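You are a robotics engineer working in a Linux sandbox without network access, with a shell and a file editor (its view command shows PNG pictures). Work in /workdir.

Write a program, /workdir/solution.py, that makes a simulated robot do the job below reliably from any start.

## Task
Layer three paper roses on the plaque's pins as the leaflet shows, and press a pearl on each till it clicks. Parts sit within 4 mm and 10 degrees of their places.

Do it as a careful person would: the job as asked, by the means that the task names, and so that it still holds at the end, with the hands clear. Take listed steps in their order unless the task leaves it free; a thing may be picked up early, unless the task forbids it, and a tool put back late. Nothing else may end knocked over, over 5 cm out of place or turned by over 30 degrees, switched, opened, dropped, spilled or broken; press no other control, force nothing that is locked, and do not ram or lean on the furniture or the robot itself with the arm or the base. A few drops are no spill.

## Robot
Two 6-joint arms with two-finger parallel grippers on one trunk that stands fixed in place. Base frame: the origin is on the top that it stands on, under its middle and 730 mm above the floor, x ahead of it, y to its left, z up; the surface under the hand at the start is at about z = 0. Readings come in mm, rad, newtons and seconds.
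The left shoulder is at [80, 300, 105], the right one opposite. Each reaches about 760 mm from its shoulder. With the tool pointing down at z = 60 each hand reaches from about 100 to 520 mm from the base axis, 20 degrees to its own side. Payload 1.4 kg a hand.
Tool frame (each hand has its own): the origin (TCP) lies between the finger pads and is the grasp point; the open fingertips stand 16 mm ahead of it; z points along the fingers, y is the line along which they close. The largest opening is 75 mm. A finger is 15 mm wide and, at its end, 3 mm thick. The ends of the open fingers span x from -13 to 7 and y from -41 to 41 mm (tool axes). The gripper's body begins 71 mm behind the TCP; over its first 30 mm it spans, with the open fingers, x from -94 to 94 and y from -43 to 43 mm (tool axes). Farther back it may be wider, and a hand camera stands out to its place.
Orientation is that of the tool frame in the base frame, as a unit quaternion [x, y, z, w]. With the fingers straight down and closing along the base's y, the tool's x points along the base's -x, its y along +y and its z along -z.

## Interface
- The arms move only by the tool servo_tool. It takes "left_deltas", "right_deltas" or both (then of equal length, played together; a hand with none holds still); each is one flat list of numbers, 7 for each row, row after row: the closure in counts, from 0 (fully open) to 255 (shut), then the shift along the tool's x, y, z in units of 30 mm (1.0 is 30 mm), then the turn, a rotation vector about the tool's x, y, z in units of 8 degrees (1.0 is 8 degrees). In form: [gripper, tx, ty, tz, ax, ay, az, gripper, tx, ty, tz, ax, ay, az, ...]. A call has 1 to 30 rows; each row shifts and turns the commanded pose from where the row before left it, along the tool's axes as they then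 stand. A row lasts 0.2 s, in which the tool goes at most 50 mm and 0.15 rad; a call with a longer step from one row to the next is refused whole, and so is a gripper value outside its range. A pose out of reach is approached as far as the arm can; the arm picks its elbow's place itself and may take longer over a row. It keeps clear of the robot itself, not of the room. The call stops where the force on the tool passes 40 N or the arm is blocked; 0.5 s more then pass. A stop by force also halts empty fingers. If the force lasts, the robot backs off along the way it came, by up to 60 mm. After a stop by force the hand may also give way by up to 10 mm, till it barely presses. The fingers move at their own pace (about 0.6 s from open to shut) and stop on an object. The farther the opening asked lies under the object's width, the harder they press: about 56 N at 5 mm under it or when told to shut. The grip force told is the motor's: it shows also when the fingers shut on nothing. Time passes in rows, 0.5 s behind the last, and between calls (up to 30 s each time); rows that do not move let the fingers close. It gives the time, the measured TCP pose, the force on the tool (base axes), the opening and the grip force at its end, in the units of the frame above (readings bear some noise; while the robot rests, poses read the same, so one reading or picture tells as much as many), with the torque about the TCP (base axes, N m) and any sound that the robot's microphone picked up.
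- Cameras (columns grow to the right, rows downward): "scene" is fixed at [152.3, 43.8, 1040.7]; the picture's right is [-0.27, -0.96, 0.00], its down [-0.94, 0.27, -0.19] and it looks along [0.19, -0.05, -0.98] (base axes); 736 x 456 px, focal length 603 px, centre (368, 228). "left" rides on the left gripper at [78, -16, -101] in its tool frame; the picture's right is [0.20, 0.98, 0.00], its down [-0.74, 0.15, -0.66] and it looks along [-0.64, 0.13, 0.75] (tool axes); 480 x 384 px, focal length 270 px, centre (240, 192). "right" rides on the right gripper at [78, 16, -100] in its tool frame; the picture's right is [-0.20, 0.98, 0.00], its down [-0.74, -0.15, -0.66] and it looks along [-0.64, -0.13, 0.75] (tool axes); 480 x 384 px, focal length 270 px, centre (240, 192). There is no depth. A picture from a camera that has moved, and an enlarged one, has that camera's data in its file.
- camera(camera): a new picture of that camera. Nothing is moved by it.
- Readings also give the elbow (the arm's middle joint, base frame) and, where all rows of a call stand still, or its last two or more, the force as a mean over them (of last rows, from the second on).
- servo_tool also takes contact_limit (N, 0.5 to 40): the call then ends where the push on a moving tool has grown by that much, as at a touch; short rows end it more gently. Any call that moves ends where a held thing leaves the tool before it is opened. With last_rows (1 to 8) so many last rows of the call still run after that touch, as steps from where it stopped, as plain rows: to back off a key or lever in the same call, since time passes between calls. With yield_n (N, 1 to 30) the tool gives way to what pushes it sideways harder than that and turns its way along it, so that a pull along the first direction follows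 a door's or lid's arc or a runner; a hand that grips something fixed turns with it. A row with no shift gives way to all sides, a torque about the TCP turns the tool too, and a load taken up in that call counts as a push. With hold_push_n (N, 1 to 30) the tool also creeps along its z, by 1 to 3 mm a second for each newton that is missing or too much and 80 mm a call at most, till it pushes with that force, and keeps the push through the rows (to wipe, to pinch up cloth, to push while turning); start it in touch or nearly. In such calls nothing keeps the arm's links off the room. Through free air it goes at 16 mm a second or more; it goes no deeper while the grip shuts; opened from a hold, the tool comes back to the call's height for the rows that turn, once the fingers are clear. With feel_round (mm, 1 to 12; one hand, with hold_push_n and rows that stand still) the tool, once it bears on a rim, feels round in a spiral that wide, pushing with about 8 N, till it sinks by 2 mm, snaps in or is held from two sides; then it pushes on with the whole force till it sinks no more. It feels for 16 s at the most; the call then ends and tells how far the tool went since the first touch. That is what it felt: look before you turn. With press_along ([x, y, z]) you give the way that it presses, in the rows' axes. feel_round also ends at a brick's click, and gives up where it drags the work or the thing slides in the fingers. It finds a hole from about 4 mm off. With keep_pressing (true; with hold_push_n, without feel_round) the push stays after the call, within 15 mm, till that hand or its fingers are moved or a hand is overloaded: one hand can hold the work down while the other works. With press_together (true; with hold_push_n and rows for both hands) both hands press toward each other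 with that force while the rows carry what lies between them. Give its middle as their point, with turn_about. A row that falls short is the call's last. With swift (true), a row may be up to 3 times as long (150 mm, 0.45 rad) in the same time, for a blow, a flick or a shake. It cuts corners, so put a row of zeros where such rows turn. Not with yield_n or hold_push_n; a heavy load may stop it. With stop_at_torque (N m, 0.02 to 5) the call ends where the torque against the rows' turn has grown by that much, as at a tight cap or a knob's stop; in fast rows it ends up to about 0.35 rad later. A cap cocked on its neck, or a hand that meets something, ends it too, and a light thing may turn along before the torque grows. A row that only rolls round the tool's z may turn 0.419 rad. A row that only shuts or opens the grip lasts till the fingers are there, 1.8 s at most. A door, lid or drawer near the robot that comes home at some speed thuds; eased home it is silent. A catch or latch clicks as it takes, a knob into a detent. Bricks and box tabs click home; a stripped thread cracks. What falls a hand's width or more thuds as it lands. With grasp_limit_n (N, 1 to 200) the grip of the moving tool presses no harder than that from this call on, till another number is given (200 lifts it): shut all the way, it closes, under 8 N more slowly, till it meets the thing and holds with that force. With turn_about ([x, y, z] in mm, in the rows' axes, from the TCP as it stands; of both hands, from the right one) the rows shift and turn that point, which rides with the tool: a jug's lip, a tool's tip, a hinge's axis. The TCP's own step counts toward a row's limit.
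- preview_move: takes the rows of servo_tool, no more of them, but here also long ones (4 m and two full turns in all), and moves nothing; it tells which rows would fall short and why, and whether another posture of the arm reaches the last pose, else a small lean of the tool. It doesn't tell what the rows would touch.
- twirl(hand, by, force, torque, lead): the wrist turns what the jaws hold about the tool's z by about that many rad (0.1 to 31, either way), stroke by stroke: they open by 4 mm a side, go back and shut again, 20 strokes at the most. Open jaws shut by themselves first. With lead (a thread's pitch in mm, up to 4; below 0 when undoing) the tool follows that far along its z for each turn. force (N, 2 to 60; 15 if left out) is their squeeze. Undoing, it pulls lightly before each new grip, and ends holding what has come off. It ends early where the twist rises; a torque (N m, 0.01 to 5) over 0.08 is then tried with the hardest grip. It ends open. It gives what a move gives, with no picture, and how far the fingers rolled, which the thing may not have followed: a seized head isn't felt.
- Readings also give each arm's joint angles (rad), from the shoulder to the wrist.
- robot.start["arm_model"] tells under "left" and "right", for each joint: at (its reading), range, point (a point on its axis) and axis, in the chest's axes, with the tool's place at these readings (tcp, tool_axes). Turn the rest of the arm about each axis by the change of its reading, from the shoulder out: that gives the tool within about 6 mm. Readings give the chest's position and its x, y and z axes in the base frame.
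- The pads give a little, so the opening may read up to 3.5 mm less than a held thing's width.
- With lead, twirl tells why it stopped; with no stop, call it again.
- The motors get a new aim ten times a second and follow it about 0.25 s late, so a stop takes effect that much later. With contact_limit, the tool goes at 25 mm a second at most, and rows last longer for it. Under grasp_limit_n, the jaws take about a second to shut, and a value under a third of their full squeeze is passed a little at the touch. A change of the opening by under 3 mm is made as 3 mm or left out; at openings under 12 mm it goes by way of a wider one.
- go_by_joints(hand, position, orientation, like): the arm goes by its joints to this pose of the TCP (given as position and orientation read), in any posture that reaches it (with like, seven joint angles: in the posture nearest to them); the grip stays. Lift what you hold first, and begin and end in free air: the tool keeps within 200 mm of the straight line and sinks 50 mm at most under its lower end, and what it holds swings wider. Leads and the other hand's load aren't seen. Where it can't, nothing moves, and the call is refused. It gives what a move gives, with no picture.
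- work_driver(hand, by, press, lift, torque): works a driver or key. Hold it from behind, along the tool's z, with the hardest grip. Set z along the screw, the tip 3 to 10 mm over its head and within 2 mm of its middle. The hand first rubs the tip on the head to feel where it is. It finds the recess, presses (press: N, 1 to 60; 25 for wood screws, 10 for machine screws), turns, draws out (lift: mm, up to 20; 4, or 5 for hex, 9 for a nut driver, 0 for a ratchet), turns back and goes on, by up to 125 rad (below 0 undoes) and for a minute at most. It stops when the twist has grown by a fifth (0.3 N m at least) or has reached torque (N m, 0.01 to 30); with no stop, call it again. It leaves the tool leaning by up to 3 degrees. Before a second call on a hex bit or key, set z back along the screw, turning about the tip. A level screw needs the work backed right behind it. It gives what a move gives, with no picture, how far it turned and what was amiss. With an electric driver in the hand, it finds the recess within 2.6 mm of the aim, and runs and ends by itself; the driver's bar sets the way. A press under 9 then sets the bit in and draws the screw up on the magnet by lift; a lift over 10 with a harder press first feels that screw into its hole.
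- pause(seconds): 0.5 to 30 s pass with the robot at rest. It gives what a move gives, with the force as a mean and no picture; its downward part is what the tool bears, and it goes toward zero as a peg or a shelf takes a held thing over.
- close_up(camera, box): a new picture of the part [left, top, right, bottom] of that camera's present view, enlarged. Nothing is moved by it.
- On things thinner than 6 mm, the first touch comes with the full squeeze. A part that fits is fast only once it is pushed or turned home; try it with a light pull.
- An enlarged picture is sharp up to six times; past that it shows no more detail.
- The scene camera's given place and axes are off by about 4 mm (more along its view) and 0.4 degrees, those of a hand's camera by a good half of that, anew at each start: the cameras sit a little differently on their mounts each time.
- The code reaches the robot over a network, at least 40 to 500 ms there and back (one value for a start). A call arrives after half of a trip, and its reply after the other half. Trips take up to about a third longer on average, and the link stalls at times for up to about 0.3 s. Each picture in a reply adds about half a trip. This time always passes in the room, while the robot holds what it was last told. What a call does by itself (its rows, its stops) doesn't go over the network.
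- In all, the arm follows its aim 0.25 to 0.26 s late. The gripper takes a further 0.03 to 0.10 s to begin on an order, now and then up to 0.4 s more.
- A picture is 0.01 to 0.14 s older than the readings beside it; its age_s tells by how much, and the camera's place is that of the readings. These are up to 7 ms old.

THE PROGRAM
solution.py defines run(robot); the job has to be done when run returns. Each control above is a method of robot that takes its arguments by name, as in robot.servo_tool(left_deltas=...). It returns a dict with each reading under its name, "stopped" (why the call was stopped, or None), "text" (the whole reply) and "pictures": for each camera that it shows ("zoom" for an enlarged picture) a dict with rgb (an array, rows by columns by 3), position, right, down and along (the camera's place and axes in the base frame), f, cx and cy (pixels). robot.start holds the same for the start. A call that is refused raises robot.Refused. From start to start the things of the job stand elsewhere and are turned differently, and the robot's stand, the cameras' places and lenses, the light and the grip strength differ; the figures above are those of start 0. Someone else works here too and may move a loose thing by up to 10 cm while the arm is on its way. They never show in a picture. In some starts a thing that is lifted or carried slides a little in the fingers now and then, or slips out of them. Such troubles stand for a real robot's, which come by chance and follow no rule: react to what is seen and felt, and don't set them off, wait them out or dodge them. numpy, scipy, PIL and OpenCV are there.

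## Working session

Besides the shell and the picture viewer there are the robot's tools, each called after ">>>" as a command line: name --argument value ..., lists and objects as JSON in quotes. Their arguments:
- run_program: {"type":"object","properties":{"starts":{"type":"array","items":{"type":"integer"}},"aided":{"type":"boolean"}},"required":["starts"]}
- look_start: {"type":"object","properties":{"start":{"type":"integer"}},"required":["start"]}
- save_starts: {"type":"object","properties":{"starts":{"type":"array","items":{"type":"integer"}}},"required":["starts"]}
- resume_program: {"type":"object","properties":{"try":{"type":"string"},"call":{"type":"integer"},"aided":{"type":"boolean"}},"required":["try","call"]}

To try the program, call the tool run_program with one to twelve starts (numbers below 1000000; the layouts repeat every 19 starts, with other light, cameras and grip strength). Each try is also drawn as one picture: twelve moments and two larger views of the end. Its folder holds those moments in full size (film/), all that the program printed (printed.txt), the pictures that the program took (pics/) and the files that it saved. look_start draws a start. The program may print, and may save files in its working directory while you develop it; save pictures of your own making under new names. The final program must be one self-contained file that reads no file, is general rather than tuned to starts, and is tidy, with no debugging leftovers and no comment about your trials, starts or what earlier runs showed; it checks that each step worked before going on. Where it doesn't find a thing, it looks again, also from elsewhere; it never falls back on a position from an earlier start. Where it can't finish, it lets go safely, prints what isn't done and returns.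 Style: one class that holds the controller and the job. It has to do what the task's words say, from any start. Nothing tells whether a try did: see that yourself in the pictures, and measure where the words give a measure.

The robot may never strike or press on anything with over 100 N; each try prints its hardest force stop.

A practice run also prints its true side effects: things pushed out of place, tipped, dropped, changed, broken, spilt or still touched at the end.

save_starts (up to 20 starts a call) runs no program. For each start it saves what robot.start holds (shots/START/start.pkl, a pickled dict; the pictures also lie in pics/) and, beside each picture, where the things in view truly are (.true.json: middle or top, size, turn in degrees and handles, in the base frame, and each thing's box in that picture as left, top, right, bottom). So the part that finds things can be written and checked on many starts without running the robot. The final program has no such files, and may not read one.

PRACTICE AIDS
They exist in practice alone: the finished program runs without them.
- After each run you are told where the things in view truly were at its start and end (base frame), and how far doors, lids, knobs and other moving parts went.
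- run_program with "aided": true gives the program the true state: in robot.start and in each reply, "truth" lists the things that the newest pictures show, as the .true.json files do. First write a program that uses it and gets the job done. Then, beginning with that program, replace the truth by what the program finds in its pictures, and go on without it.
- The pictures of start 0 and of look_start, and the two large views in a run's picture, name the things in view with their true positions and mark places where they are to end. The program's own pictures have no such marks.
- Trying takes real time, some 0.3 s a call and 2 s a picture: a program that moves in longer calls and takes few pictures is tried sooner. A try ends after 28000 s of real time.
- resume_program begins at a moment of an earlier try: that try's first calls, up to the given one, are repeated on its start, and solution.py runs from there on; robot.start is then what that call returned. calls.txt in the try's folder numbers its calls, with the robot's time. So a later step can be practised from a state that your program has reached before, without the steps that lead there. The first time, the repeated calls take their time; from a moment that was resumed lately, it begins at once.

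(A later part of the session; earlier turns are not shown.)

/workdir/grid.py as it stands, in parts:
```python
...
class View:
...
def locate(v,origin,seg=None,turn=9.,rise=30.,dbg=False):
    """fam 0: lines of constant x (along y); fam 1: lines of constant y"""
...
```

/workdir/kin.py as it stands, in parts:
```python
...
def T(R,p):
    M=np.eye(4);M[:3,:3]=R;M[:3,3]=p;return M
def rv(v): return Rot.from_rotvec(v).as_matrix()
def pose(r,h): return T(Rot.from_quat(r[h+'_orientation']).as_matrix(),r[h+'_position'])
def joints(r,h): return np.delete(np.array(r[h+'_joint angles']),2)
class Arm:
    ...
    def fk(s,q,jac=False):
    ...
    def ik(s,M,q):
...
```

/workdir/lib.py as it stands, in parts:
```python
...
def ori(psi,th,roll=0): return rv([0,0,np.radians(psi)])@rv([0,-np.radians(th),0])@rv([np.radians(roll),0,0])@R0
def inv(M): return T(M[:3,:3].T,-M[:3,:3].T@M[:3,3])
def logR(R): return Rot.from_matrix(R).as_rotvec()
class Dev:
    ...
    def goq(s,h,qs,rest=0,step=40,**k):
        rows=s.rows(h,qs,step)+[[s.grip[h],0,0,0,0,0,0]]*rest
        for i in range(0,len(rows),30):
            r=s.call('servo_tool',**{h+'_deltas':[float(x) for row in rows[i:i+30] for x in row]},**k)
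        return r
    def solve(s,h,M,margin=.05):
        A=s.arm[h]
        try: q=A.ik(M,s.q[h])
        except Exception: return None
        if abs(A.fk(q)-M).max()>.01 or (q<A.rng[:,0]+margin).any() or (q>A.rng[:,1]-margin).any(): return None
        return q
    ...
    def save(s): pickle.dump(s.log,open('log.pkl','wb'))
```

```bash
cd /workdir; cat > t3.py <<'EOF'
from lib import *
from scipy.optimize import least_squares
import sys
for run in ('005_start0','005_start5'):
  L=pickle.load(open(f'runs/{run}/log.pkl','rb')); st=L[0][2]
  for h in ('left','right'):
    A=Arm(st,h); D=[]; last=st; rep=[]
    X0=inv(pose(st,h))@View(st['pictures'][h]).told
    for n,k,r in L[1:]:
        if n=='servo_tool': last=r
        if n=='camera' and k['camera']==h:
            v=View(r['pictures'][h]); g=locate(v,np.zeros(2))
            if k['tag']=='cal':
                if g and min(g['n'])>15: D.append((joints(last,h),v.told,g['M'],k['qc'][h]))
                else: print('fail',g and g['n'])
            else: rep.append((k['tag'][1],k['qc'][h],joints(last,h),v.told,g))
    print(run,h,len(D), r.keys())
    def res(x,full=False):
        out=[]
        for q,told,M,qc in D:
            F,J,_=A.fk(q,True)
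            com=F[:3,3]+F[:3,:3]@[-40,0,-130]; tau=-(J[2]+np.cross(J[3:].T,com-F[:3,3])[:,2])/400
            dq=x[:6]+x[14:20]*tau+x[20:26]*np.tanh((qc-q)/.003)
            P=A.fk(q+dq)@inv(F)@told@T(rv(x[9:12]),x[6:9])
            e=M[:3,3]-P[:3,3]; e[:2]=(e[:2]+x[12:14]+10)%20-10
            out.append(np.r_[e*[W,W,1],np.degrees(logR(M[:3,:3]@P[:3,:3].T))*5])
        if full: return np.array(out)
        return np.r_[np.ravel(out),x[:6]/.05,x[6:9]/2.5,x[9:12]/.005,x[14:20]/SG,x[20:26]/SB]
    for SG,SB in ((1e-5,1e-5),(.03,1e-5),(.03,.01)):
        W=0; x=least_squares(res,np.zeros(26)).x; W=1
        best=min((least_squares(res,np.r_[x[:12],a,b,x[14:]],loss='soft_l1',max_nfev=15) for a in (-5,5) for b in (-5,5)),key=lambda r:r.cost); x=best.x
        e=res(x,True); print('  off',np.degrees(x[:6]),'cam',x[6:9],np.degrees(x[9:12]),'org',x[12:14],'sag',np.degrees(x[14:20]),'bl',np.degrees(x[20:26]),'\n     rms',e.std(0)/[1,1,1,5,5,5])
    p0=None
    for off,qc,q,told,g in rep:
        P=(g['M']@inv(X0))[:3,3]; Q=(told@inv(X0))[:3,3]
        if p0 is None: p0=P;q0=Q
        print('   ',off,P-p0-off,Q-q0-off,np.round((qc-q)*1000),g['n'],g['sd'][:3])
EOF
python3 t3.py
```

```text
005_start0 left 22 dict_keys(['stopped', 'text', 'clock', 'left_position', 'left_orientation', 'left_contact_force', 'left_moment', 'left_opening', 'left_grip_force', 'left_joint angles', 'left_elbow', 'right_position', 'right_orientation', 'right_contact_force', 'right_moment', 'right_opening', 'right_grip_force', 'right_joint angles', 'right_elbow', "right joints allow a turn about the tool's z of", 'chest position', 'chest axes', 'pictures'])
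  off [-0.04 -0.11  0.65 -1.87  0.67 -2.09] cam [-1.93  1.29 -4.87] [ 0.09 -0.16 -0.04] org [-4.49  1.99] sag [-0.  0.  0.  0.  0. -0.] bl [-0.  0. -0. -0. -0. -0.] 
     rms [0.6  0.76 0.94 0.45 0.25 0.29]
  off [-0.09 -0.51 -0.65 -1.71  0.66 -2.14] cam [-1.96  0.96 -4.19] [ 0.08 -0.12 -0.01] org [-4.45  2.31] sag [ 0.    0.38  1.96  2.68  1.12 -0.02] bl [-0. -0.  0. -0. -0. -0.] 
     rms [0.55 0.72 0.92 0.42 0.16 0.3 ]
  off [-0.03 -0.48 -0.76 -1.65  0.73 -2.08] cam [-1.86  0.56 -3.97] [ 0.13 -0.18 -0.05] org [-4.79  1.9 ] sag [-0.    0.36  1.93  1.46  0.16 -0.06] bl [-0.14 -0.01 -0.02 -0.14 -0.22 -0.22] 
     rms [0.3  0.44 0.91 0.39 0.11 0.13]
    [0. 0. 0.] [0. 0. 0.] [0. 0. 0.] [  2. -26.  10. -12. -12.   9.] [99, 99] [0.06 0.07 0.05]
    [0. 0. 0.] [ 0.18 -0.21 -2.85] [-0.15 -0.09 -2.83] [  2. -33.   9.  -9. -10.  12.] [88, 93] [0.06 0.07 0.05]
    [0. 0. 0.] [-0.02  0.7  -0.81] [-0.2   0.44 -0.82] [  4. -22.   2.  -7. -10.  10.] [94, 97] [0.06 0.07 0.05]
    [0. 0. 0.] [ 0.66  0.22 -0.88] [ 0.6   0.1  -0.91] [  6. -27.   9.  -9.  -7.  14.] [92, 94] [0.06 0.07 0.05]
    [-0.55  0.88 -0.01] [ 0.88  0.64 -0.98] [ 0.52  0.61 -0.9 ] [  6. -32.  14. -15.  -7.  14.] [101, 98] [0.06 0.07 0.05]
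    [-1.68  0.84  0.42] [1.78 0.32 0.64] [1.82 0.44 0.51] [  7. -33.  22. -19.  -7.  17.] [100, 100] [0.06 0.07 0.05]
    [ 0.87 -0.34  0.83] [ 0.52  0.28 -0.77] [ 0.39  0.36 -0.71] [  5. -29.  11. -12.  -7.  14.] [98, 90] [0.06 0.07 0.05]
    [-1.06  0.57 -0.49] [ 0.67  0.26 -3.53] [ 0.69  0.37 -3.3 ] [  6. -35.  11. -10.  -5.  15.] [92, 97] [0.06 0.07 0.05]
    [ 0.67  1.01 -0.74] [ 0.32 -0.04 -2.48] [ 0.06  0.06 -2.34] [  4. -32.   9.  -8.  -9.  11.] [88, 90] [0.06 0.07 0.05]
    [-0.05  0.04  1.19] [-0.15  1.54 -0.63] [-0.24  1.4  -0.59] [  6. -19.  -3.  -4.  -9.  14.] [91, 98] [0.06 0.07 0.05]
    [-0.05  0.04 -0.81] [-0.06  1.16  1.37] [-0.28  1.18  1.34] [  6. -20.   4. -10.  -7.  12.] [97, 90] [0.06 0.07 0.05]
    [-0.05  0.04 -2.81] [ 0.29 -0.42  2.75] [ 0.15 -0.34  2.33] [  4. -20.  12. -11.  -7.  10.] [92, 97] [0.06 0.07 0.05]
    [-0.05  0.04 -4.81] [ 0.94 -0.99  4.56] [ 0.83 -0.75  3.88] [  4. -20.  18. -14.  -7.  10.] [88, 97] [0.06 0.07 0.05]
    [-0.05  0.04 -6.81] [ 0.27 -0.56  2.45] [ 0.31 -0.66  2.1 ] [  2. -20.  11. -11.  -7.  10.] [92, 86] [0.06 0.07 0.05]
    [-0.05  0.04 -8.81] [ 0.69 -1.04  4.22] [ 0.5  -1.09  3.66] [  2. -21.  18. -15.  -7.  10.] [91, 99] [0.06 0.07 0.05]
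005_start0 right 22 dict_keys(['stopped', 'text', 'clock', 'left_position', 'left_orientation', 'left_contact_force', 'left_moment', 'left_opening', 'left_grip_force', 'left_joint angles', 'left_elbow', 'right_position', 'right_orientation', 'right_contact_force', 'right_moment', 'right_opening', 'right_grip_force', 'right_joint angles', 'right_elbow', "right joints allow a turn about the tool's z of", 'chest position', 'chest axes', 'pictures'])
  off [-0.56 -0.38  2.06  0.77 -1.32 -5.07] cam [-0.89  1.5  -9.92] [-0.11 -0.1  -0.1 ] org [-0.01 -4.01] sag [-0. -0.  0.  0.  0.  0.] bl [-0. -0.  0. -0. -0. -0.] 
     rms [0.68 0.63 1.21 0.28 0.22 0.34]
  off [-0.64 -0.13  1.15  1.22 -1.26 -5.17] cam [-0.37  0.03 -8.28] [-0.05 -0.06 -0.08] org [ 1.07 -3.5 ] sag [-0.   -0.05  0.21  3.96  0.89  0.09] bl [-0. -0.  0. -0. -0. -0.] 
     rms [0.59 0.57 1.02 0.26 0.15 0.34]
  off [-0.72 -0.16 -0.27  1.78 -1.35 -5.29] cam [-0.18 -2.24 -7.29] [ 0.08 -0.21 -0.11] org [ 2.8  -2.93] sag [-0.    0.6   0.53  3.55  0.54  0.09] bl [-0.21 -0.13 -0.01 -0.1  -0.17 -0.2 ] 
     rms [0.34 0.44 0.82 0.25 0.1  0.12]
    [0. 0. 0.] [0. 0. 0.] [0. 0. 0.] [  4. -36.  13. -14.   9.  10.] [131, 130] [0.04 0.04 0.03]
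    [0. 0. 0.] [-0.67  0.37  0.63] [-0.19 -0.03  0.76] [  4. -31.   8. -11.  16.  14.] [130, 134] [0.04 0.04 0.03]
    [0. 0. 0.] [-0.25 -1.1   1.72] [-0.26 -1.18  2.18] [  6. -33.  16. -21.  12.  16.] [134, 132] [0.04 0.04 0.03]
    [0. 0. 0.] [-0.11 -0.55  1.98] [ 0.3  -0.75  2.22] [  6. -34.  20. -23.  12.  12.] [132, 133] [0.04 0.04 0.03]
    [-1.43 -0.48  1.02] [-0.43 -1.54  2.  ] [-0.44 -1.69  1.86] [  7. -28.   8. -17.  11.  10.] [138, 132] [0.04 0.04 0.03]
    [-2.17 -0.24 -2.12] [ 0.49 -1.87  0.47] [ 0.58 -1.54  0.64] [  6. -31.   6. -11.   9.  12.] [130, 124] [0.04 0.04 0.03]
    [ 0.18 -0.75 -2.09] [ 1.23  0.02 -0.12] [1.02 0.08 0.21] [  5. -38.  19. -14.  12.  11.] [127, 124] [0.04 0.04 0.04]
    [0.1  1.82 0.11] [ 0.11 -2.73  0.79] [ 0.05 -2.47  0.83] [ 10. -27.   2. -10.  12.   8.] [126, 129] [0.04 0.04 0.03]
    [ 1.16 -0.07 -2.16] [-0.89 -1.48  1.34] [-0.6  -1.35  1.45] [  5. -22.  -2.  -6.  11.  10.] [138, 126] [0.04 0.04 0.03]
    [ 0.49 -0.42 -1.46] [-1.76 -1.91  1.82] [-1.73 -1.66  1.75] [  5. -17.  -8.  -3.  12.  13.] [133, 123] [0.04 0.04 0.03]
    [ 0.49 -0.42 -3.46] [-1.01 -1.27  3.13] [-0.88 -1.29  3.13] [  5. -17.  -3.  -6.  12.  11.] [133, 125] [0.04 0.04 0.03]
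    [ 0.49 -0.42 -5.46] [-1.09 -1.25  3.33] [-0.79 -1.28  3.23] [  5. -17.  -2.  -7.  12.  11.] [131, 125] [0.04 0.04 0.03]
    [ 0.49 -0.42 -7.46] [-0.9  -1.07  3.77] [-0.76 -0.87  3.84] [  4. -17.   1.  -6.  12.  11.] [131, 123] [0.04 0.04 0.03]
    [ 0.49 -0.42 -9.46] [-0.68 -0.83  3.76] [-0.55 -0.46  3.65] [  4. -18.   1.  -6.  12.  11.] [128, 121] [0.04 0.04 0.03]
    [  0.49  -0.42 -11.46] [-0.53 -0.65  4.41] [-0.15 -0.41  4.33] [  4. -18.   4.  -8.  12.  11.] [130, 120] [0.04 0.04 0.03]
005_start5 left 22 dict_keys(['stopped', 'text', 'clock', 'left_position', 'left_orientation', 'left_contact_force', 'left_moment', 'left_opening', 'left_grip_force', 'left_joint angles', 'left_elbow', 'right_position', 'right_orientation', 'right_contact_force', 'right_moment', 'right_opening', 'right_grip_force', 'right_joint angles', 'right_elbow', "right joints allow a turn about the tool's z of", 'chest position', 'chest axes', 'pictures'])
  off [0.53 0.17 0.87 1.54 1.87 0.24] cam [ 2.39 -0.26  3.08] [-0.08 -0.04 -0.11] org [-0.36 10.66] sag [-0.  0.  0.  0.  0. -0.] bl [-0. -0. -0. -0. -0. -0.] 
     rms [0.82 0.78 0.59 0.34 0.23 0.22]
  off [ 0.46  0.08 -0.25  1.74  1.84  0.18] cam [ 2.41 -0.72  3.74] [-0.1   0.02 -0.06] org [-0.2  11.01] sag [-0.    0.07  1.54  3.4   1.54 -0.06] bl [-0. -0.  0. -0. -0. -0.] 
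     rms [0.69 0.72 0.58 0.3  0.12 0.23]
  off [ 0.5   0.01 -0.37  1.79  1.9   0.28] cam [ 2.54 -0.72  4.09] [-0.06 -0.03 -0.11] org [-0.08 10.46] sag [ 0.    0.22  1.5   2.4   0.44 -0.09] bl [-0.18 -0.07 -0.05 -0.1  -0.17 -0.12] 
     rms [0.56 0.37 0.51 0.28 0.09 0.1 ]
    [0. 0. 0.] [0. 0. 0.] [0. 0. 0.] [  2. -27.   9. -11.  14. -19.] [94, 94] [0.05 0.06 0.05]
    [0. 0. 0.] [-0.13  0.62 -0.96] [-0.16  0.72 -0.6 ] [ -0. -33.   9. -12.  12. -19.] [99, 92] [0.05 0.06 0.06]
    [0. 0. 0.] [ 0.28  0.35 -0.71] [ 0.35  0.1  -0.6 ] [ -0. -31.  10. -12.  11. -21.] [100, 89] [0.05 0.06 0.06]
    [0. 0. 0.] [ 0.36  0.14 -1.1 ] [ 0.26 -0.06 -0.81] [ -0. -34.  14. -14.  12. -18.] [96, 88] [0.05 0.06 0.06]
    [-0.55  0.88 -0.01] [ 0.02 -0.35 -1.09] [ 0.18 -0.15 -0.82] [  1. -32.  10. -12.  16. -17.] [95, 90] [0.05 0.06 0.05]
    [-1.68  0.84  0.42] [ 0.71  0.7  -0.62] [ 0.65  0.62 -0.42] [  1. -36.  14. -17.  11. -22.] [97, 88] [0.05 0.06 0.05]
    [ 0.87 -0.34  0.83] [ 0.14  0.53 -0.9 ] [ 0.13  0.38 -0.82] [ -1. -30.   9. -12.  11. -19.] [98, 88] [0.05 0.06 0.06]
    [-1.06  0.57 -0.49] [ 0.66  0.42 -1.2 ] [ 0.35  0.27 -0.73] [  0. -37.  13. -14.  11. -20.] [98, 86] [0.05 0.06 0.06]
    [ 0.67  1.01 -0.74] [ 0.8   0.27 -1.18] [ 0.62  0.27 -0.79] [  1. -37.  15. -15.  11. -17.] [100, 88] [0.06 0.06 0.06]
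    [-0.05  0.04  1.19] [ 0.22  1.19 -0.22] [ 0.35  1.43 -0.03] [  4. -33.  12. -16.  16. -18.] [100, 94] [0.05 0.06 0.06]
    [-0.05  0.04 -0.81] [0.49 0.99 0.81] [0.57 0.92 0.85] [  4. -30.  13. -15.  14. -18.] [102, 93] [0.05 0.06 0.06]
    [-0.05  0.04 -2.81] [1.09 0.44 0.43] [1.02 0.38 0.58] [  4. -30.  12. -11.  14. -18.] [93, 91] [0.05 0.06 0.06]
    [-0.05  0.04 -4.81] [0.84 0.58 0.55] [0.93 0.67 0.59] [  4. -30.  13. -14.  14. -18.] [95, 89] [0.05 0.06 0.06]
    [-0.05  0.04 -6.81] [ 0.06  1.15 -0.88] [ 0.1   1.17 -0.71] [  4. -30.   5. -10.  14. -18.] [97, 87] [0.05 0.06 0.05]
    [-0.05  0.04 -8.81] [0.46 0.75 0.39] [0.52 0.56 0.69] [  4. -29.  13. -13.  14. -18.] [95, 81] [0.05 0.06 0.05]
005_start5 right 22 dict_keys(['stopped', 'text', 'clock', 'left_position', 'left_orientation', 'left_contact_force', 'left_moment', 'left_opening', 'left_grip_force', 'left_joint angles', 'left_elbow', 'right_position', 'right_orientation', 'right_contact_force', 'right_moment', 'right_opening', 'right_grip_force', 'right_joint angles', 'right_elbow', "right joints allow a turn about the tool's z of", 'chest position', 'chest axes', 'pictures'])
  off [-0.37  0.01  0.53 -2.61 -1.29  0.77] cam [0.49 0.34 0.76] [-0.08  0.1   0.08] org [-0.83 11.64] sag [0. 0. 0. 0. 0. 0.] bl [-0. -0.  0. -0. -0. -0.] 
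     rms [0.56 0.5  0.96 0.27 0.22 0.27]
  off [-0.44 -0.3   0.33 -2.48 -1.25  0.7 ] cam [ 0.6  -0.4   1.31] [-0.03  0.13  0.1 ] org [-0.73 11.34] sag [0.   0.34 0.01 3.1  0.92 0.06] bl [-0. -0.  0. -0. -0. -0.] 
     rms [0.55 0.5  0.89 0.25 0.16 0.27]
  off [-0.41 -0.68 -0.11 -2.38 -1.32  0.75] cam [ 0.67 -0.8   1.72] [0.06 0.04 0.02] org [-0.41 11.93] sag [-0.    0.88  0.3   1.81  0.39  0.01] bl [-0.17 -0.11 -0.03 -0.1  -0.17 -0.12] 
     rms [0.37 0.41 0.81 0.26 0.13 0.14]
    [0. 0. 0.] [0. 0. 0.] [0. 0. 0.] [  6. -22.   2. -11. -14. -12.] [72, 82] [0.05 0.06 0.06]
    [0. 0. 0.] [ 0.48  0.82 -0.29] [ 0.58  1.02 -0.22] [  6. -27.  11. -14. -10. -11.] [75, 79] [0.05 0.06 0.06]
    [0. 0. 0.] [ 2.04  0.85 -1.29] [ 2.09  1.07 -1.14] [  7. -36.  20. -18. -14. -12.] [74, 77] [0.06 0.07 0.06]
    [0. 0. 0.] [ 0.77  1.09 -0.74] [ 0.65  1.55 -0.41] [  7. -33.  15. -16. -10. -12.] [83, 83] [0.05 0.06 0.06]
    [-1.43 -0.48  1.02] [ 0.94  1.31 -0.91] [ 1.    1.36 -0.5 ] [  7. -32.  16. -16. -12. -15.] [80, 81] [0.05 0.06 0.05]
    [-2.17 -0.24 -2.12] [0.31 0.27 0.74] [0.39 0.43 0.92] [  7. -31.  18. -22. -10. -11.] [72, 80] [0.05 0.06 0.05]
    [ 0.18 -0.75 -2.09] [ 2.38  0.91 -0.2 ] [ 2.42  1.1  -0.11] [  7. -40.  29. -25. -14. -13.] [78, 78] [0.06 0.06 0.06]
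    [0.1  1.82 0.11] [ 0.9   1.16 -0.2 ] [0.87 1.42 0.19] [  5. -34.  20. -21. -12. -13.] [85, 82] [0.05 0.07 0.06]
    [ 1.16 -0.07 -2.16] [-0.94  0.73 -0.66] [-1.    1.07 -0.53] [  4. -23.   2. -11. -12. -18.] [77, 80] [0.05 0.06 0.06]
    [ 0.49 -0.42 -1.46] [ 1.32  2.55 -1.39] [ 1.49  2.65 -1.35] [  4. -38.  22. -17. -10. -12.] [76, 79] [0.05 0.07 0.06]
    [ 0.49 -0.42 -3.46] [ 0.11  1.7  -0.5 ] [ 0.3   1.64 -0.17] [  4. -36.  23. -24. -10. -10.] [68, 83] [0.05 0.06 0.05]
    [ 0.49 -0.42 -5.46] [-0.15  1.56 -0.98] [-0.11  1.58 -0.97] [  4. -36.  19. -22. -10. -10.] [69, 77] [0.05 0.06 0.05]
    [ 0.49 -0.42 -7.46] [-0.3   1.51 -0.95] [-0.15  1.63 -1.02] [  4. -34.  17. -20. -10. -10.] [71, 76] [0.05 0.06 0.05]
    [ 0.49 -0.42 -9.46] [0.12 1.87 0.05] [0.04 1.99 0.15] [  4. -35.  22. -21. -10. -10.] [73, 80] [0.05 0.06 0.05]
    [  0.49  -0.42 -11.46] [-0.67  1.33 -0.92] [-0.48  1.66 -0.63] [  4. -34.  16. -20. -10. -10.] [74, 70] [0.04 0.06 0.05]
```

```bash
cd /workdir; cat > t4.py <<'EOF'
from lib import *
for run in ('005_start0','005_start5'):
  L=pickle.load(open(f'runs/{run}/log.pkl','rb')); st=L[0][2]
  for h in ('left','right'):
    A=Arm(st,h); print(run,h); C=pose(st,h)
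    for i,(n,k,r) in enumerate(L[1:]):
        if n=='servo_tool' and h+'_deltas' in k:
            for row in np.reshape(k[h+'_deltas'],(-1,7)): C=C@T(rv(row[4:]*np.radians(8)),row[1:4]*30)
        if n=='camera' and k['camera']==h and (k['tag']!='cal' or i%4==1) and run=='005_start0':
            r0=L[i][2]
            q=joints(r,h); J=A.fk(q,True)[1]; J=J.copy(); J[:3]/=1000
            tau=-J.T@np.r_[np.add(r[h+'_contact_force'],r0[h+'_contact_force']),np.add(r[h+'_moment'],r0[h+'_moment'])]/2
            print(np.round((k['qc'][h]-q)*1000),tau,np.round((q-joints(r0,h))*1000),(C[:3,3]-pose(r,h)[:3,3]),np.degrees(logR(C[:3,:3]@pose(r,h)[:3,:3].T)))
EOF
python3 t4.py; head -80 runs/005_start0/calls.txt | tail -32 | tr '\n' ';'
```

```text
005_start0 left
49 66.9 s camera;50 68.5 s servo_tool;51 68.7 s camera;52 70.4 s servo_tool;53 70.5 s camera;54 72.2 s servo_tool;55 72.2 s camera;56 73.9 s servo_tool;57 74.0 s camera;58 75.7 s servo_tool;59 75.8 s camera;60 77.5 s servo_tool;61 77.6 s camera;62 79.3 s servo_tool;63 79.4 s camera;64 81.1 s servo_tool;65 81.2 s camera;66 82.3 s servo_tool;67 82.3 s camera;68 83.4 s servo_tool;69 83.5 s camera;70 84.6 s servo_tool;71 84.7 s camera;72 85.8 s servo_tool;73 85.9 s camera;74 87.0 s servo_tool;75 87.1 s camera;76 89.1 s servo_tool;77 92.6 s servo_tool;78 92.7 s camera;79 96.3 s servo_tool;80 96.5 s camera;Traceback (most recent call last):
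  File "/workdir/t4.py", line 11, in <module>
    q=joints(r,h); J=A.fk(q,True)[1]; J=J.copy(); J[:3]/=1000
  File "/workdir/kin.py", line 7, in joints
    def joints(r,h): return np.delete(np.array(r[h+'_joint angles']),2)
                                               ~^^^^^^^^^^^^^^^^^^^
KeyError: 'left_joint angles'
```

```bash
cd /workdir; cat > t4.py <<'EOF'
from lib import *
for run in ('005_start0',):
  L=pickle.load(open(f'runs/{run}/log.pkl','rb')); st=L[0][2]
  print(L[2][2]['text'])
  for h in ('left','right'):
    A=Arm(st,h); print(run,h); C=pose(st,h)
    for i,(n,k,r) in enumerate(L[1:]):
        if n=='servo_tool' and h+'_deltas' in k:
            for row in np.reshape(k[h+'_deltas'],(-1,7)): C=C@T(rv(row[4:]*np.radians(8)),row[1:4]*30)
            q=joints(r,h); J=A.fk(q,True)[1]; J=J.copy(); J[:3]/=1000
            tau=-J.T@np.r_[r[h+'_contact_force'],r[h+'_moment']]
            print(np.round((k['qc'][h]-q)*1000),tau,(C[:3,3]-pose(r,h)[:3,3]),np.degrees(logR(C[:3,:3]@pose(r,h)[:3,:3].T)),A.fk(q)[:3,3]-pose(r,h)[:3,3])
EOF
python3 t4.py
```

```text
taken
005_start0 left
[ -7. -26.  12.  -7. -17.  21.] [ 0.59  0.43  2.36  1.72  0.04 -0.18] [-0.01 -1.29  5.09] [-0.6  -0.9   1.58] [ 0.15  0.11 -0.44]
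[  4.  23. -26.  16.  17. -16.] [ 0.98 -1.13 -2.86 -1.86  0.25 -0.3 ] [ 2.65 -1.2   0.07] [ 1.35 -0.23 -1.31] [0.31 0.24 0.25]
[-12. -10.   9. -17. -15. -27.] [-0.71  0.49  2.2   1.33  0.07  0.11] [ 2.02 -0.4  -0.37] [-0.99  0.04 -1.  ] [0.48 0.22 0.14]
[  5.  19. -24.  10.  14.  14.] [ 0.72 -1.05 -2.31 -1.66 -0.36  0.4 ] [ 1.34 -2.35 -1.11] [ 0.47 -0.24  0.62] [ 0.28  0.58 -0.14]
[ -8.  31. -31. -10. -13. -19.] [-0.48 -1.5  -3.26 -2.61  0.    0.07] [ 6.6  -5.31 -3.3 ] [-0.72  0.   -0.77] [0.25 0.64 0.43]
[ -5.  15.   5. -20.  16. -27.] [-0.36 -0.26 -1.13 -1.12  0.31 -0.29] [ 6.03  1.31 -6.06] [ 1.06 -0.54 -1.24] [ 0.02 -0.18  0.17]
[ -8. -18.  18. -18. -13.  20.] [-0.11  0.5   2.24  1.44  0.09 -0.07] [-1.16 -0.58  0.06] [-1.05 -0.42  1.44] [-0.04  0.32  0.27]
[  2.  21. -24.   8. -15.  15.] [-0.51 -1.01 -2.64 -1.5  -0.28  0.27] [ 3.57 -3.71  0.07] [-0.78  0.66  0.7 ] [ 0.    0.29 -0.2 ]
[ -6. -18.  17.   8.  13. -21.] [ 0.06  0.41  1.93  1.34  0.08 -0.01] [-6.47  4.71  0.75] [ 0.7   0.29 -1.04] [-0.04 -0.07  0.07]
[ -1.   2.  28. -22. -10.  17.] [ 0.08  0.83  0.78  0.03 -0.11  0.11] [-3.71 -0.79 -7.85] [-0.44  0.98  0.72] [ 0.14  0.1  -0.19]
[  1.  17. -16.  15.  14.  -8.] [-0.08 -0.45 -2.31 -1.7   0.18 -0.12] [ 0.65  2.49 -0.59] [ 0.94  0.85 -0.76] [0.16 0.46 0.  ]
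[ -1. -30.  -7. -18.  14. -17.] [-0.13 -0.72 -0.41  0.1   0.2  -0.1 ] [ 5.06 -2.6  11.3 ] [-2.   -2.52 -0.81] [-0.21 -0.13 -0.06]
[  6.  16. -10.   6. -16. -12.] [-0.38 -1.99 -3.52 -2.6   0.04 -0.36] [-0.44 -4.8  -3.65] [-0.83  0.76 -1.13] [0.2  0.26 0.16]
[-10. -16.  20. -22.  14.  18.] [-0.01  0.14  1.66  1.11  0.18 -0.05] [-0.08  3.84 -2.4 ] [ 1.02 -0.84  1.42] [0.04 0.05 0.14]
[ -4.  24. -35.  22. -12. -21.] [-0.68 -0.63 -2.33 -1.41 -0.2   0.01] [ 3.17 -1.68  1.97] [-0.73  0.74 -0.86] [ 0.15  0.03 -0.09]
[ -9. -26. -24. -17.   9.  11.] [-0.1  -1.39 -0.96 -0.1  -0.03  0.1 ] [ 9.77  3.28 17.9 ] [-0.21 -3.71  1.14] [-0.1  -0.16 -0.08]
[  7. -24.   8.  15. -17.  -8.] [ 0.91  0.45  2.37  1.73  0.02 -0.29] [-8.18 -1.92  7.42] [-1.12  0.2  -0.97] [-0.11 -0.22 -0.02]
[  7. -22.   8. -15.  21.   0.] [ 0.94  0.38  2.19  1.53  0.11 -0.28] [0.2  0.83 1.71] [ 0.29 -1.83 -0.62] [ 0.08  0.07 -0.35]
[ -6.  29. -32.  18.  23.  18.] [ 0.12 -1.02 -2.98 -2.22  0.06  0.34] [ 5.33  3.37 -1.83] [ 1.45 -0.    1.13] [0.57 0.16 0.54]
[  5.  19.  17.  -9.  22. -19.] [-0.06  0.97  0.78 -0.03 -0.24 -0.01] [ 0.37  1.15 -7.16] [ 2.17  1.11 -1.55] [ 0.29 -0.23  0.04]
[ -3.   8.  -4.  10. -19. -20.] [-0.46 -1.38 -2.99 -2.15 -0.13 -0.39] [-2.43 -0.59 -1.19] [-0.47  1.1  -0.96] [ 0.23 -0.25  0.1 ]
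[ -8. -14.  13. -16.  11.  21.] [ 0.28  0.21  1.83  1.33  0.13 -0.09] [ 1.19  2.91 -0.96] [ 0.56 -0.7   1.41] [ 0.16  0.06 -0.04]
[ -1.  25. -23.  17.  19. -33.] [ 0.06 -1.5  -2.94 -1.97 -0.03 -0.02] [ 2.9   3.59 -3.34] [ 1.56  0.26 -1.88] [0.17 0.3  0.09]
[  2. -26.  10. -12. -12.   9.] [ 0.01  0.99  2.72  2.14 -0.1   0.01] [-2.   -3.11  6.66] [-1.57 -0.8   0.26] [ 0.07  0.13 -0.14]
[  2. -33.   9.  -9. -10.  12.] [ 0.06  1.01  3.16  2.58 -0.12  0.08] [-2.   -2.91  9.66] [-1.63 -1.02  0.52] [ 0.18 -0.01  0.03]
[  4. -22.   2.  -7. -10.  10.] [ 0.39  0.96  2.8   2.21 -0.22  0.11] [-1.7  -3.81  7.36] [-1.46 -0.83  0.26] [0.18 0.17 0.12]
[  6. -27.   9.  -9.  -7.  14.] [ 0.52  1.04  2.78  2.17 -0.33  0.12] [-2.5  -3.31  7.56] [-1.24 -0.89  0.52] [0.47 0.35 0.08]
[  6. -32.  14. -15.  -7.  14.] [-0.1   1.09  3.25  2.64 -0.04  0.06] [-2.85 -3.63  7.75] [-1.55 -1.16  0.26] [-0.03  0.18  0.03]
[  7. -33.  22. -19.  -7.  17.] [ 0.84  1.1   3.46  2.84 -0.44  0.12] [-3.58 -3.56  5.87] [-1.38 -0.97  0.52] [ 0.04  0.18 -0.4 ]
[  5. -29.  11. -12.  -7.  14.] [ 0.33  0.85  3.06  2.62 -0.2   0.06] [-2.43 -3.75  7.38] [-1.49 -0.94  0.37] [ 0.11 -0.09 -0.18]
[  6. -35.  11. -10.  -5.  15.] [ 0.46  0.68  2.64  2.31 -0.34  0.13] [-2.76 -3.44 10.27] [-1.58 -1.27  0.37] [0.09 0.16 0.56]
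[  4. -32.   9.  -8.  -9.  11.] [ 0.3   0.59  2.46  2.16 -0.21  0.07] [-2.32 -3.11  8.82] [-1.63 -1.02  0.26] [ 0.34  0.16 -0.36]
[  6. -19.  -3.  -4.  -9.  14.] [ 0.26  0.95  3.12  2.59 -0.2   0.04] [-1.85 -4.57  7.35] [-1.32 -0.75  0.37] [0.21 0.23 0.09]
[  6. -20.   4. -10.  -7.  12.] [ 0.25  1.    2.55  1.93 -0.18  0.13] [-2.05 -4.17  5.45] [-1.21 -0.78  0.26] [-0.24  0.29 -0.3 ]
[  4. -20.  12. -11.  -7.  10.] [ 0.16  1.14  2.84  2.14 -0.14  0.04] [-2.16 -2.76  4.15] [-1.15 -0.56  0.26] [ 0.46 -0.    0.05]
[  4. -20.  18. -14.  -7.  10.] [ 0.35  1.1   2.52  1.82 -0.25  0.06] [-2.89 -2.05  2.55] [-0.95 -0.25  0.26] [ 0.33  0.25 -0.2 ]
[  2. -20.  11. -11.  -7.  10.] [ 0.27  0.98  2.68  2.09 -0.2   0.07] [-2.43 -2.32  4.45] [-1.01 -0.48  0.26] [-0.41 -0.03 -0.14]
[  2. -21.  18. -15.  -7.  10.] [ 0.26  0.84  2.37  1.84 -0.18  0.04] [-2.99 -1.88  2.75] [-0.95 -0.25  0.26] [-0.35 -0.08 -0.24]
[ -3. -25.  23.   3. -12. -21.] [ 0.21  0.89  2.82  2.25 -0.05 -0.13] [-6.4  0.2  3.5] [-0.69  0.11 -1.03] [0.2  0.39 0.27]
005_start0 right
[  5. -26.  11. -13.  14. -16.] [-0.65  0.35  2.47  1.87 -0.02  0.32] [0.78 0.24 5.61] [ 0.15 -1.46  1.19] [-0.25  0.05  0.01]
[ -8.  23. -22. -18. -13.  19.] [-0.47 -1.12 -3.25 -2.52  0.03  0.22] [ 9.15  3.58 -1.42] [ 1.22 -0.21 -1.15] [-0.03 -0.05  0.06]
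[  3. -23.  16.   9.  14. -21.] [-0.07  1.07  2.87  2.04 -0.03  0.06] [-1.65 -6.57  2.65] [-0.99 -0.64  1.03] [ 0.07 -0.27 -0.46]
[ -5. -20.  17.   3.   9.  17.] [-0.35  0.56  2.44  1.84  0.1   0.06] [-4.47 -3.71  0.93] [-0.28 -0.12 -1.34] [ 0.14  0.01 -0.39]
[ -1.  20. -23.  17.  13.   8.] [ 0.19 -0.95 -2.96 -1.86  0.2   0.01] [2.77 0.28 0.57] [-1.11 -0.04 -0.5 ] [0.23 0.12 0.16]
[ -5.  15. -11. -19. -18. -25.] [ 0.18 -0.72 -2.35 -1.86 -0.03 -0.33] [ 6.76  4.14 -2.52] [ 0.92 -0.36  1.42] [-0.21 -0.14 -0.3 ]
[-16. -24.  12.  16.  13.  14.] [-0.71  0.35  2.14  1.58  0.19  0.1 ] [-5.36 -7.24  5.63] [-1.01 -0.04 -1.41] [ 0.13 -0.22  0.22]
[ -8.  20. -21. -15. -10.  17.] [-0.49 -0.84 -2.64 -1.89  0.08  0.32] [ 9.16  0.4  -1.89] [ 0.55 -0.72 -1.42] [-0.31  0.01 -0.49]
[-13. -19.  18. -18. -15. -22.] [-0.23  0.49  2.19  1.39  0.23 -0.03] [ 0.44 -0.93  0.39] [ 0.45 -1.45  0.68] [ 0.17  0.56 -0.05]
[  4.  31. -39.  25.   7.  17.] [-0.31 -1.11 -2.83 -2.03 -0.16  0.25] [ 2.59  1.71 -0.7 ] [-0.51  1.16 -0.69] [-0.41 -0.02  0.57]
[  6. -17.  15. -17.   7. -19.] [ 0.53  0.62  2.4   1.58 -0.36  0.2 ] [0.74 1.05 1.34] [ 0.07 -1.3   1.32] [0.34 0.15 0.33]
[  5.  29. -40.  30.  22.  22.] [ 0.75 -0.98 -2.62 -1.49  0.25 -0.11] [2.27 2.36 2.22] [-1.37 -0.79 -0.71] [ 0.13 -0.35  0.02]
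[ -3.  22. -23.  14. -14.  23.] [-0.54 -1.05 -3.03 -2.3  -0.01  0.21] [ 0.72  3.28 -1.72] [ 0.09  1.22 -1.37] [ 0.09 -0.16  0.21]
[ 15. -19.  16. -15.  -9.  -8.] [ 0.25  0.81  2.49  1.57 -0.14 -0.09] [-4.36  4.64  1.23] [ 1.   -0.42  1.28] [ 0.04  0.52 -0.06]
[ -5. -20.  13. -23.  17. -16.] [-0.41  0.53  2.39  1.71  0.17 -0.04] [ 3.6  -2.96  2.99] [-0.25 -1.59  0.56] [-0.17  0.15  0.21]
[ -8.  24. -25. -15.  -8.  16.] [-0.42 -1.09 -2.87 -2.18  0.07  0.32] [ 9.78  2.99 -2.62] [ 0.92 -0.48 -1.14] [-0.18  0.25 -0.65]
[  7. -15.   0.  25.  12. -13.] [-0.27  0.14  2.11  1.82  0.1  -0.08] [-4.29 -2.38  6.45] [-0.74  0.51  1.31] [0.2  0.07 0.08]
[ -9. -19.   4. -12.  -8.  12.] [-0.78  0.85  2.69  1.63  0.23  0.02] [ 1.27 -0.23  3.74] [ 0.9  -1.3  -1.15] [-0.12 -0.08 -0.18]
[ 13.  25. -29.  19. -14.  -7.] [-0.37 -0.89 -2.83 -1.67 -0.1  -0.03] [-0.67  6.46  0.88] [0.38 1.3  1.04] [-0.59  0.14  0.14]
[ 11. -23.  14. -21. -11. -13.] [ 0.52  0.67  2.38  1.49 -0.11 -0.06] [-1.55  4.68  2.81] [ 1.41 -1.29  1.35] [-0.31  0.07  0.  ]
[ -8. -30.  30. -25.  18. -17.] [-0.68  0.29  1.99  1.5   0.32  0.11] [ 0.17 -6.14  1.46] [-0.69 -1.54  0.36] [-0.   -0.14  0.09]
[ -9.  20. -19.  13.  -9.  19.] [-0.94 -1.15 -2.74 -1.69  0.21  0.24] [ 2.34 -0.38 -1.25] [ 0.58  0.96 -1.39] [-0.19  0.03  0.04]
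[  2.  22. -20.  16.  -9. -28.] [-0.29 -1.25 -3.27 -2.52 -0.03  0.04] [-0.69  1.33 -2.8 ] [-0.25  1.16  1.76] [0.04 0.25 0.41]
[  4. -36.  13. -14.   9.  10.] [ 0.43  0.46  2.81  2.64 -0.1   0.05] [0.41 0.93 8.9 ] [ 0.77 -1.77 -0.38] [ 0.21 -0.13 -0.22]
[  4. -31.   8. -11.  16.  14.] [ 0.29  1.12  3.33  2.71 -0.01  0.02] [1.01 0.83 8.2 ] [ 0.33 -1.89 -0.63] [-0.09  0.31 -0.24]
[  6. -33.  16. -21.  12.  16.] [ 0.41  0.78  3.09  2.71 -0.06  0.04] [0.71 1.93 7.1 ] [ 0.69 -1.91 -0.63] [ 0.12 -0.1   0.04]
[  6. -34.  20. -23.  12.  12.] [ 0.39  0.93  3.03  2.53 -0.07  0.02] [0.41 1.43 6.9 ] [ 0.72 -2.02 -0.38] [ 0.08 -0.17  0.39]
[  7. -28.   8. -17.  11.  10.] [ 0.45  1.14  3.09  2.42 -0.08  0.04] [0.88 2.35 6.92] [ 0.66 -1.8  -0.16] [-0.18 -0.52 -0.24]
[  6. -31.   6. -11.   9.  12.] [ 0.68  0.52  3.    2.76 -0.22  0.09] [0.11 2.46 8.58] [ 0.66 -1.8  -0.27] [-0.28 -0.17 -0.3 ]
[  5. -38.  19. -14.  12.  11.] [ 0.31  1.16  3.44  2.78 -0.09  0.07] [-0.62  0.57  9.02] [ 0.58 -1.94 -0.38] [0.22 0.31 0.54]
[ 10. -27.   2. -10.  12.   8.] [ 0.51  1.22  3.37  2.68 -0.17  0.05] [0.31 3.25 8.1 ] [ 0.58 -1.94 -0.02] [-0.   -0.17 -0.43]
[  5. -22.  -2.  -6.  11.  10.] [ 0.57  1.13  3.24  2.57 -0.15  0.1 ] [1.26 2.05 7.64] [ 0.49 -1.6  -0.27] [-0.09 -0.06 -0.09]
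[  5. -17.  -8.  -3.  12.  13.] [-0.07  0.9   3.12  2.57  0.12  0.01] [2.2  2.6  7.14] [ 0.38 -1.63 -0.38] [0.49 0.14 0.19]
[  5. -17.  -3.  -6.  12.  11.] [ 0.35  0.58  2.58  2.26 -0.09  0.06] [1.48 1.69 5.84] [ 0.21 -1.44 -0.27] [-0.07 -0.54 -0.16]
[  5. -17.  -2.  -7.  12.  11.] [ 0.53  1.06  3.27  2.64 -0.09  0.04] [1.34 1.86 5.54] [ 0.21 -1.44 -0.27] [-0.19 -0.35 -0.23]
[  4. -17.   1.  -6.  12.  11.] [ 0.39  0.83  2.94  2.46 -0.1   0.05] [1.2  1.63 5.24] [ 0.18 -1.33 -0.27] [0.21 0.32 0.01]
[  4. -18.   1.  -6.  12.  11.] [ 0.45  1.11  3.17  2.48 -0.09  0.06] [0.64 1.08 5.24] [ 0.15 -1.22 -0.38] [-0.52 -0.37 -0.21]
[  4. -18.   4.  -8.  12.  11.] [0.01 1.39 3.21 2.31 0.08 0.02] [0.77 0.83 4.74] [ 0.15 -1.22 -0.38] [ 0.02 -0.3  -0.07]
[ -4. -25.  16.  14.  -8. -17.] [-0.13  0.28  1.95  1.86  0.17 -0.13] [-7.5 -0.5  5.3] [0.35 0.34 0.8 ] [-0.02  0.1  -0.12]
```

```bash
cd /workdir; cat > solution.py <<'EOF'
import sys; sys.path.insert(0,'/workdir')
from lib import *
def run(robot):
    d=Dev(robot); rng=np.random.default_rng(1); t0=time.time()
    h,sg='left',1
    M=T(ori(-30,0),[350,60,70]); q=d.solve(h,M); d.goq(h,[q]); A=d.arm[h]
    def pr(r):
        qm=A.ik(pose(r,h),joints(r,h))
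        print(np.round((d.q[h]-q)*1000),np.round((qm-q)*1000),np.round((d.q[h]-qm)*1000),pose(r,h)[:3,3]-M[:3,3],r[h+'_contact_force'])
    s=np.array([1,-1,1,-1,1,1.])
    mode=int(robot.start['pictures']['scene']['position'][1]<0)
    if mode==0:
        print('ramp')
        for k in list(range(0,25))+list(range(25,-12,-1)):
            pr(d.goq(h,[q+s*.003*k]))
        print('steps')
        for k in range(8):
            pr(d.goq(h,[q-s*.07])); pr(d.goq(h,[q]))
    else:
        back=np.array([.02,.07,.05,.04,.04,.04])
        print('slow')
        for k in range(10):
            pr(d.goq(h,[q-s*back]*2+[q-s*back*t for t in (.5,.3,.22,.16,.12,.09,.06,.04,.02,0)]))
        print('dither')
        dead=np.array([.007,.026,.02,.015,.014,.016])
        for k in range(10):
            pr(d.goq(h,[q+s*dead*a*(-1)**i for i,a in enumerate(np.linspace(2.5,.8,12))]+[q]))
        print('dither2')
        for k in range(10):
            pr(d.goq(h,[q+s*dead*a*(-1)**(i//2) for i,a in enumerate(np.repeat(np.linspace(2,.8,10),2))]+[q]))
    print(time.time()-t0, time.ctime())
    d.save()
EOF
```

```text
(no output)
```

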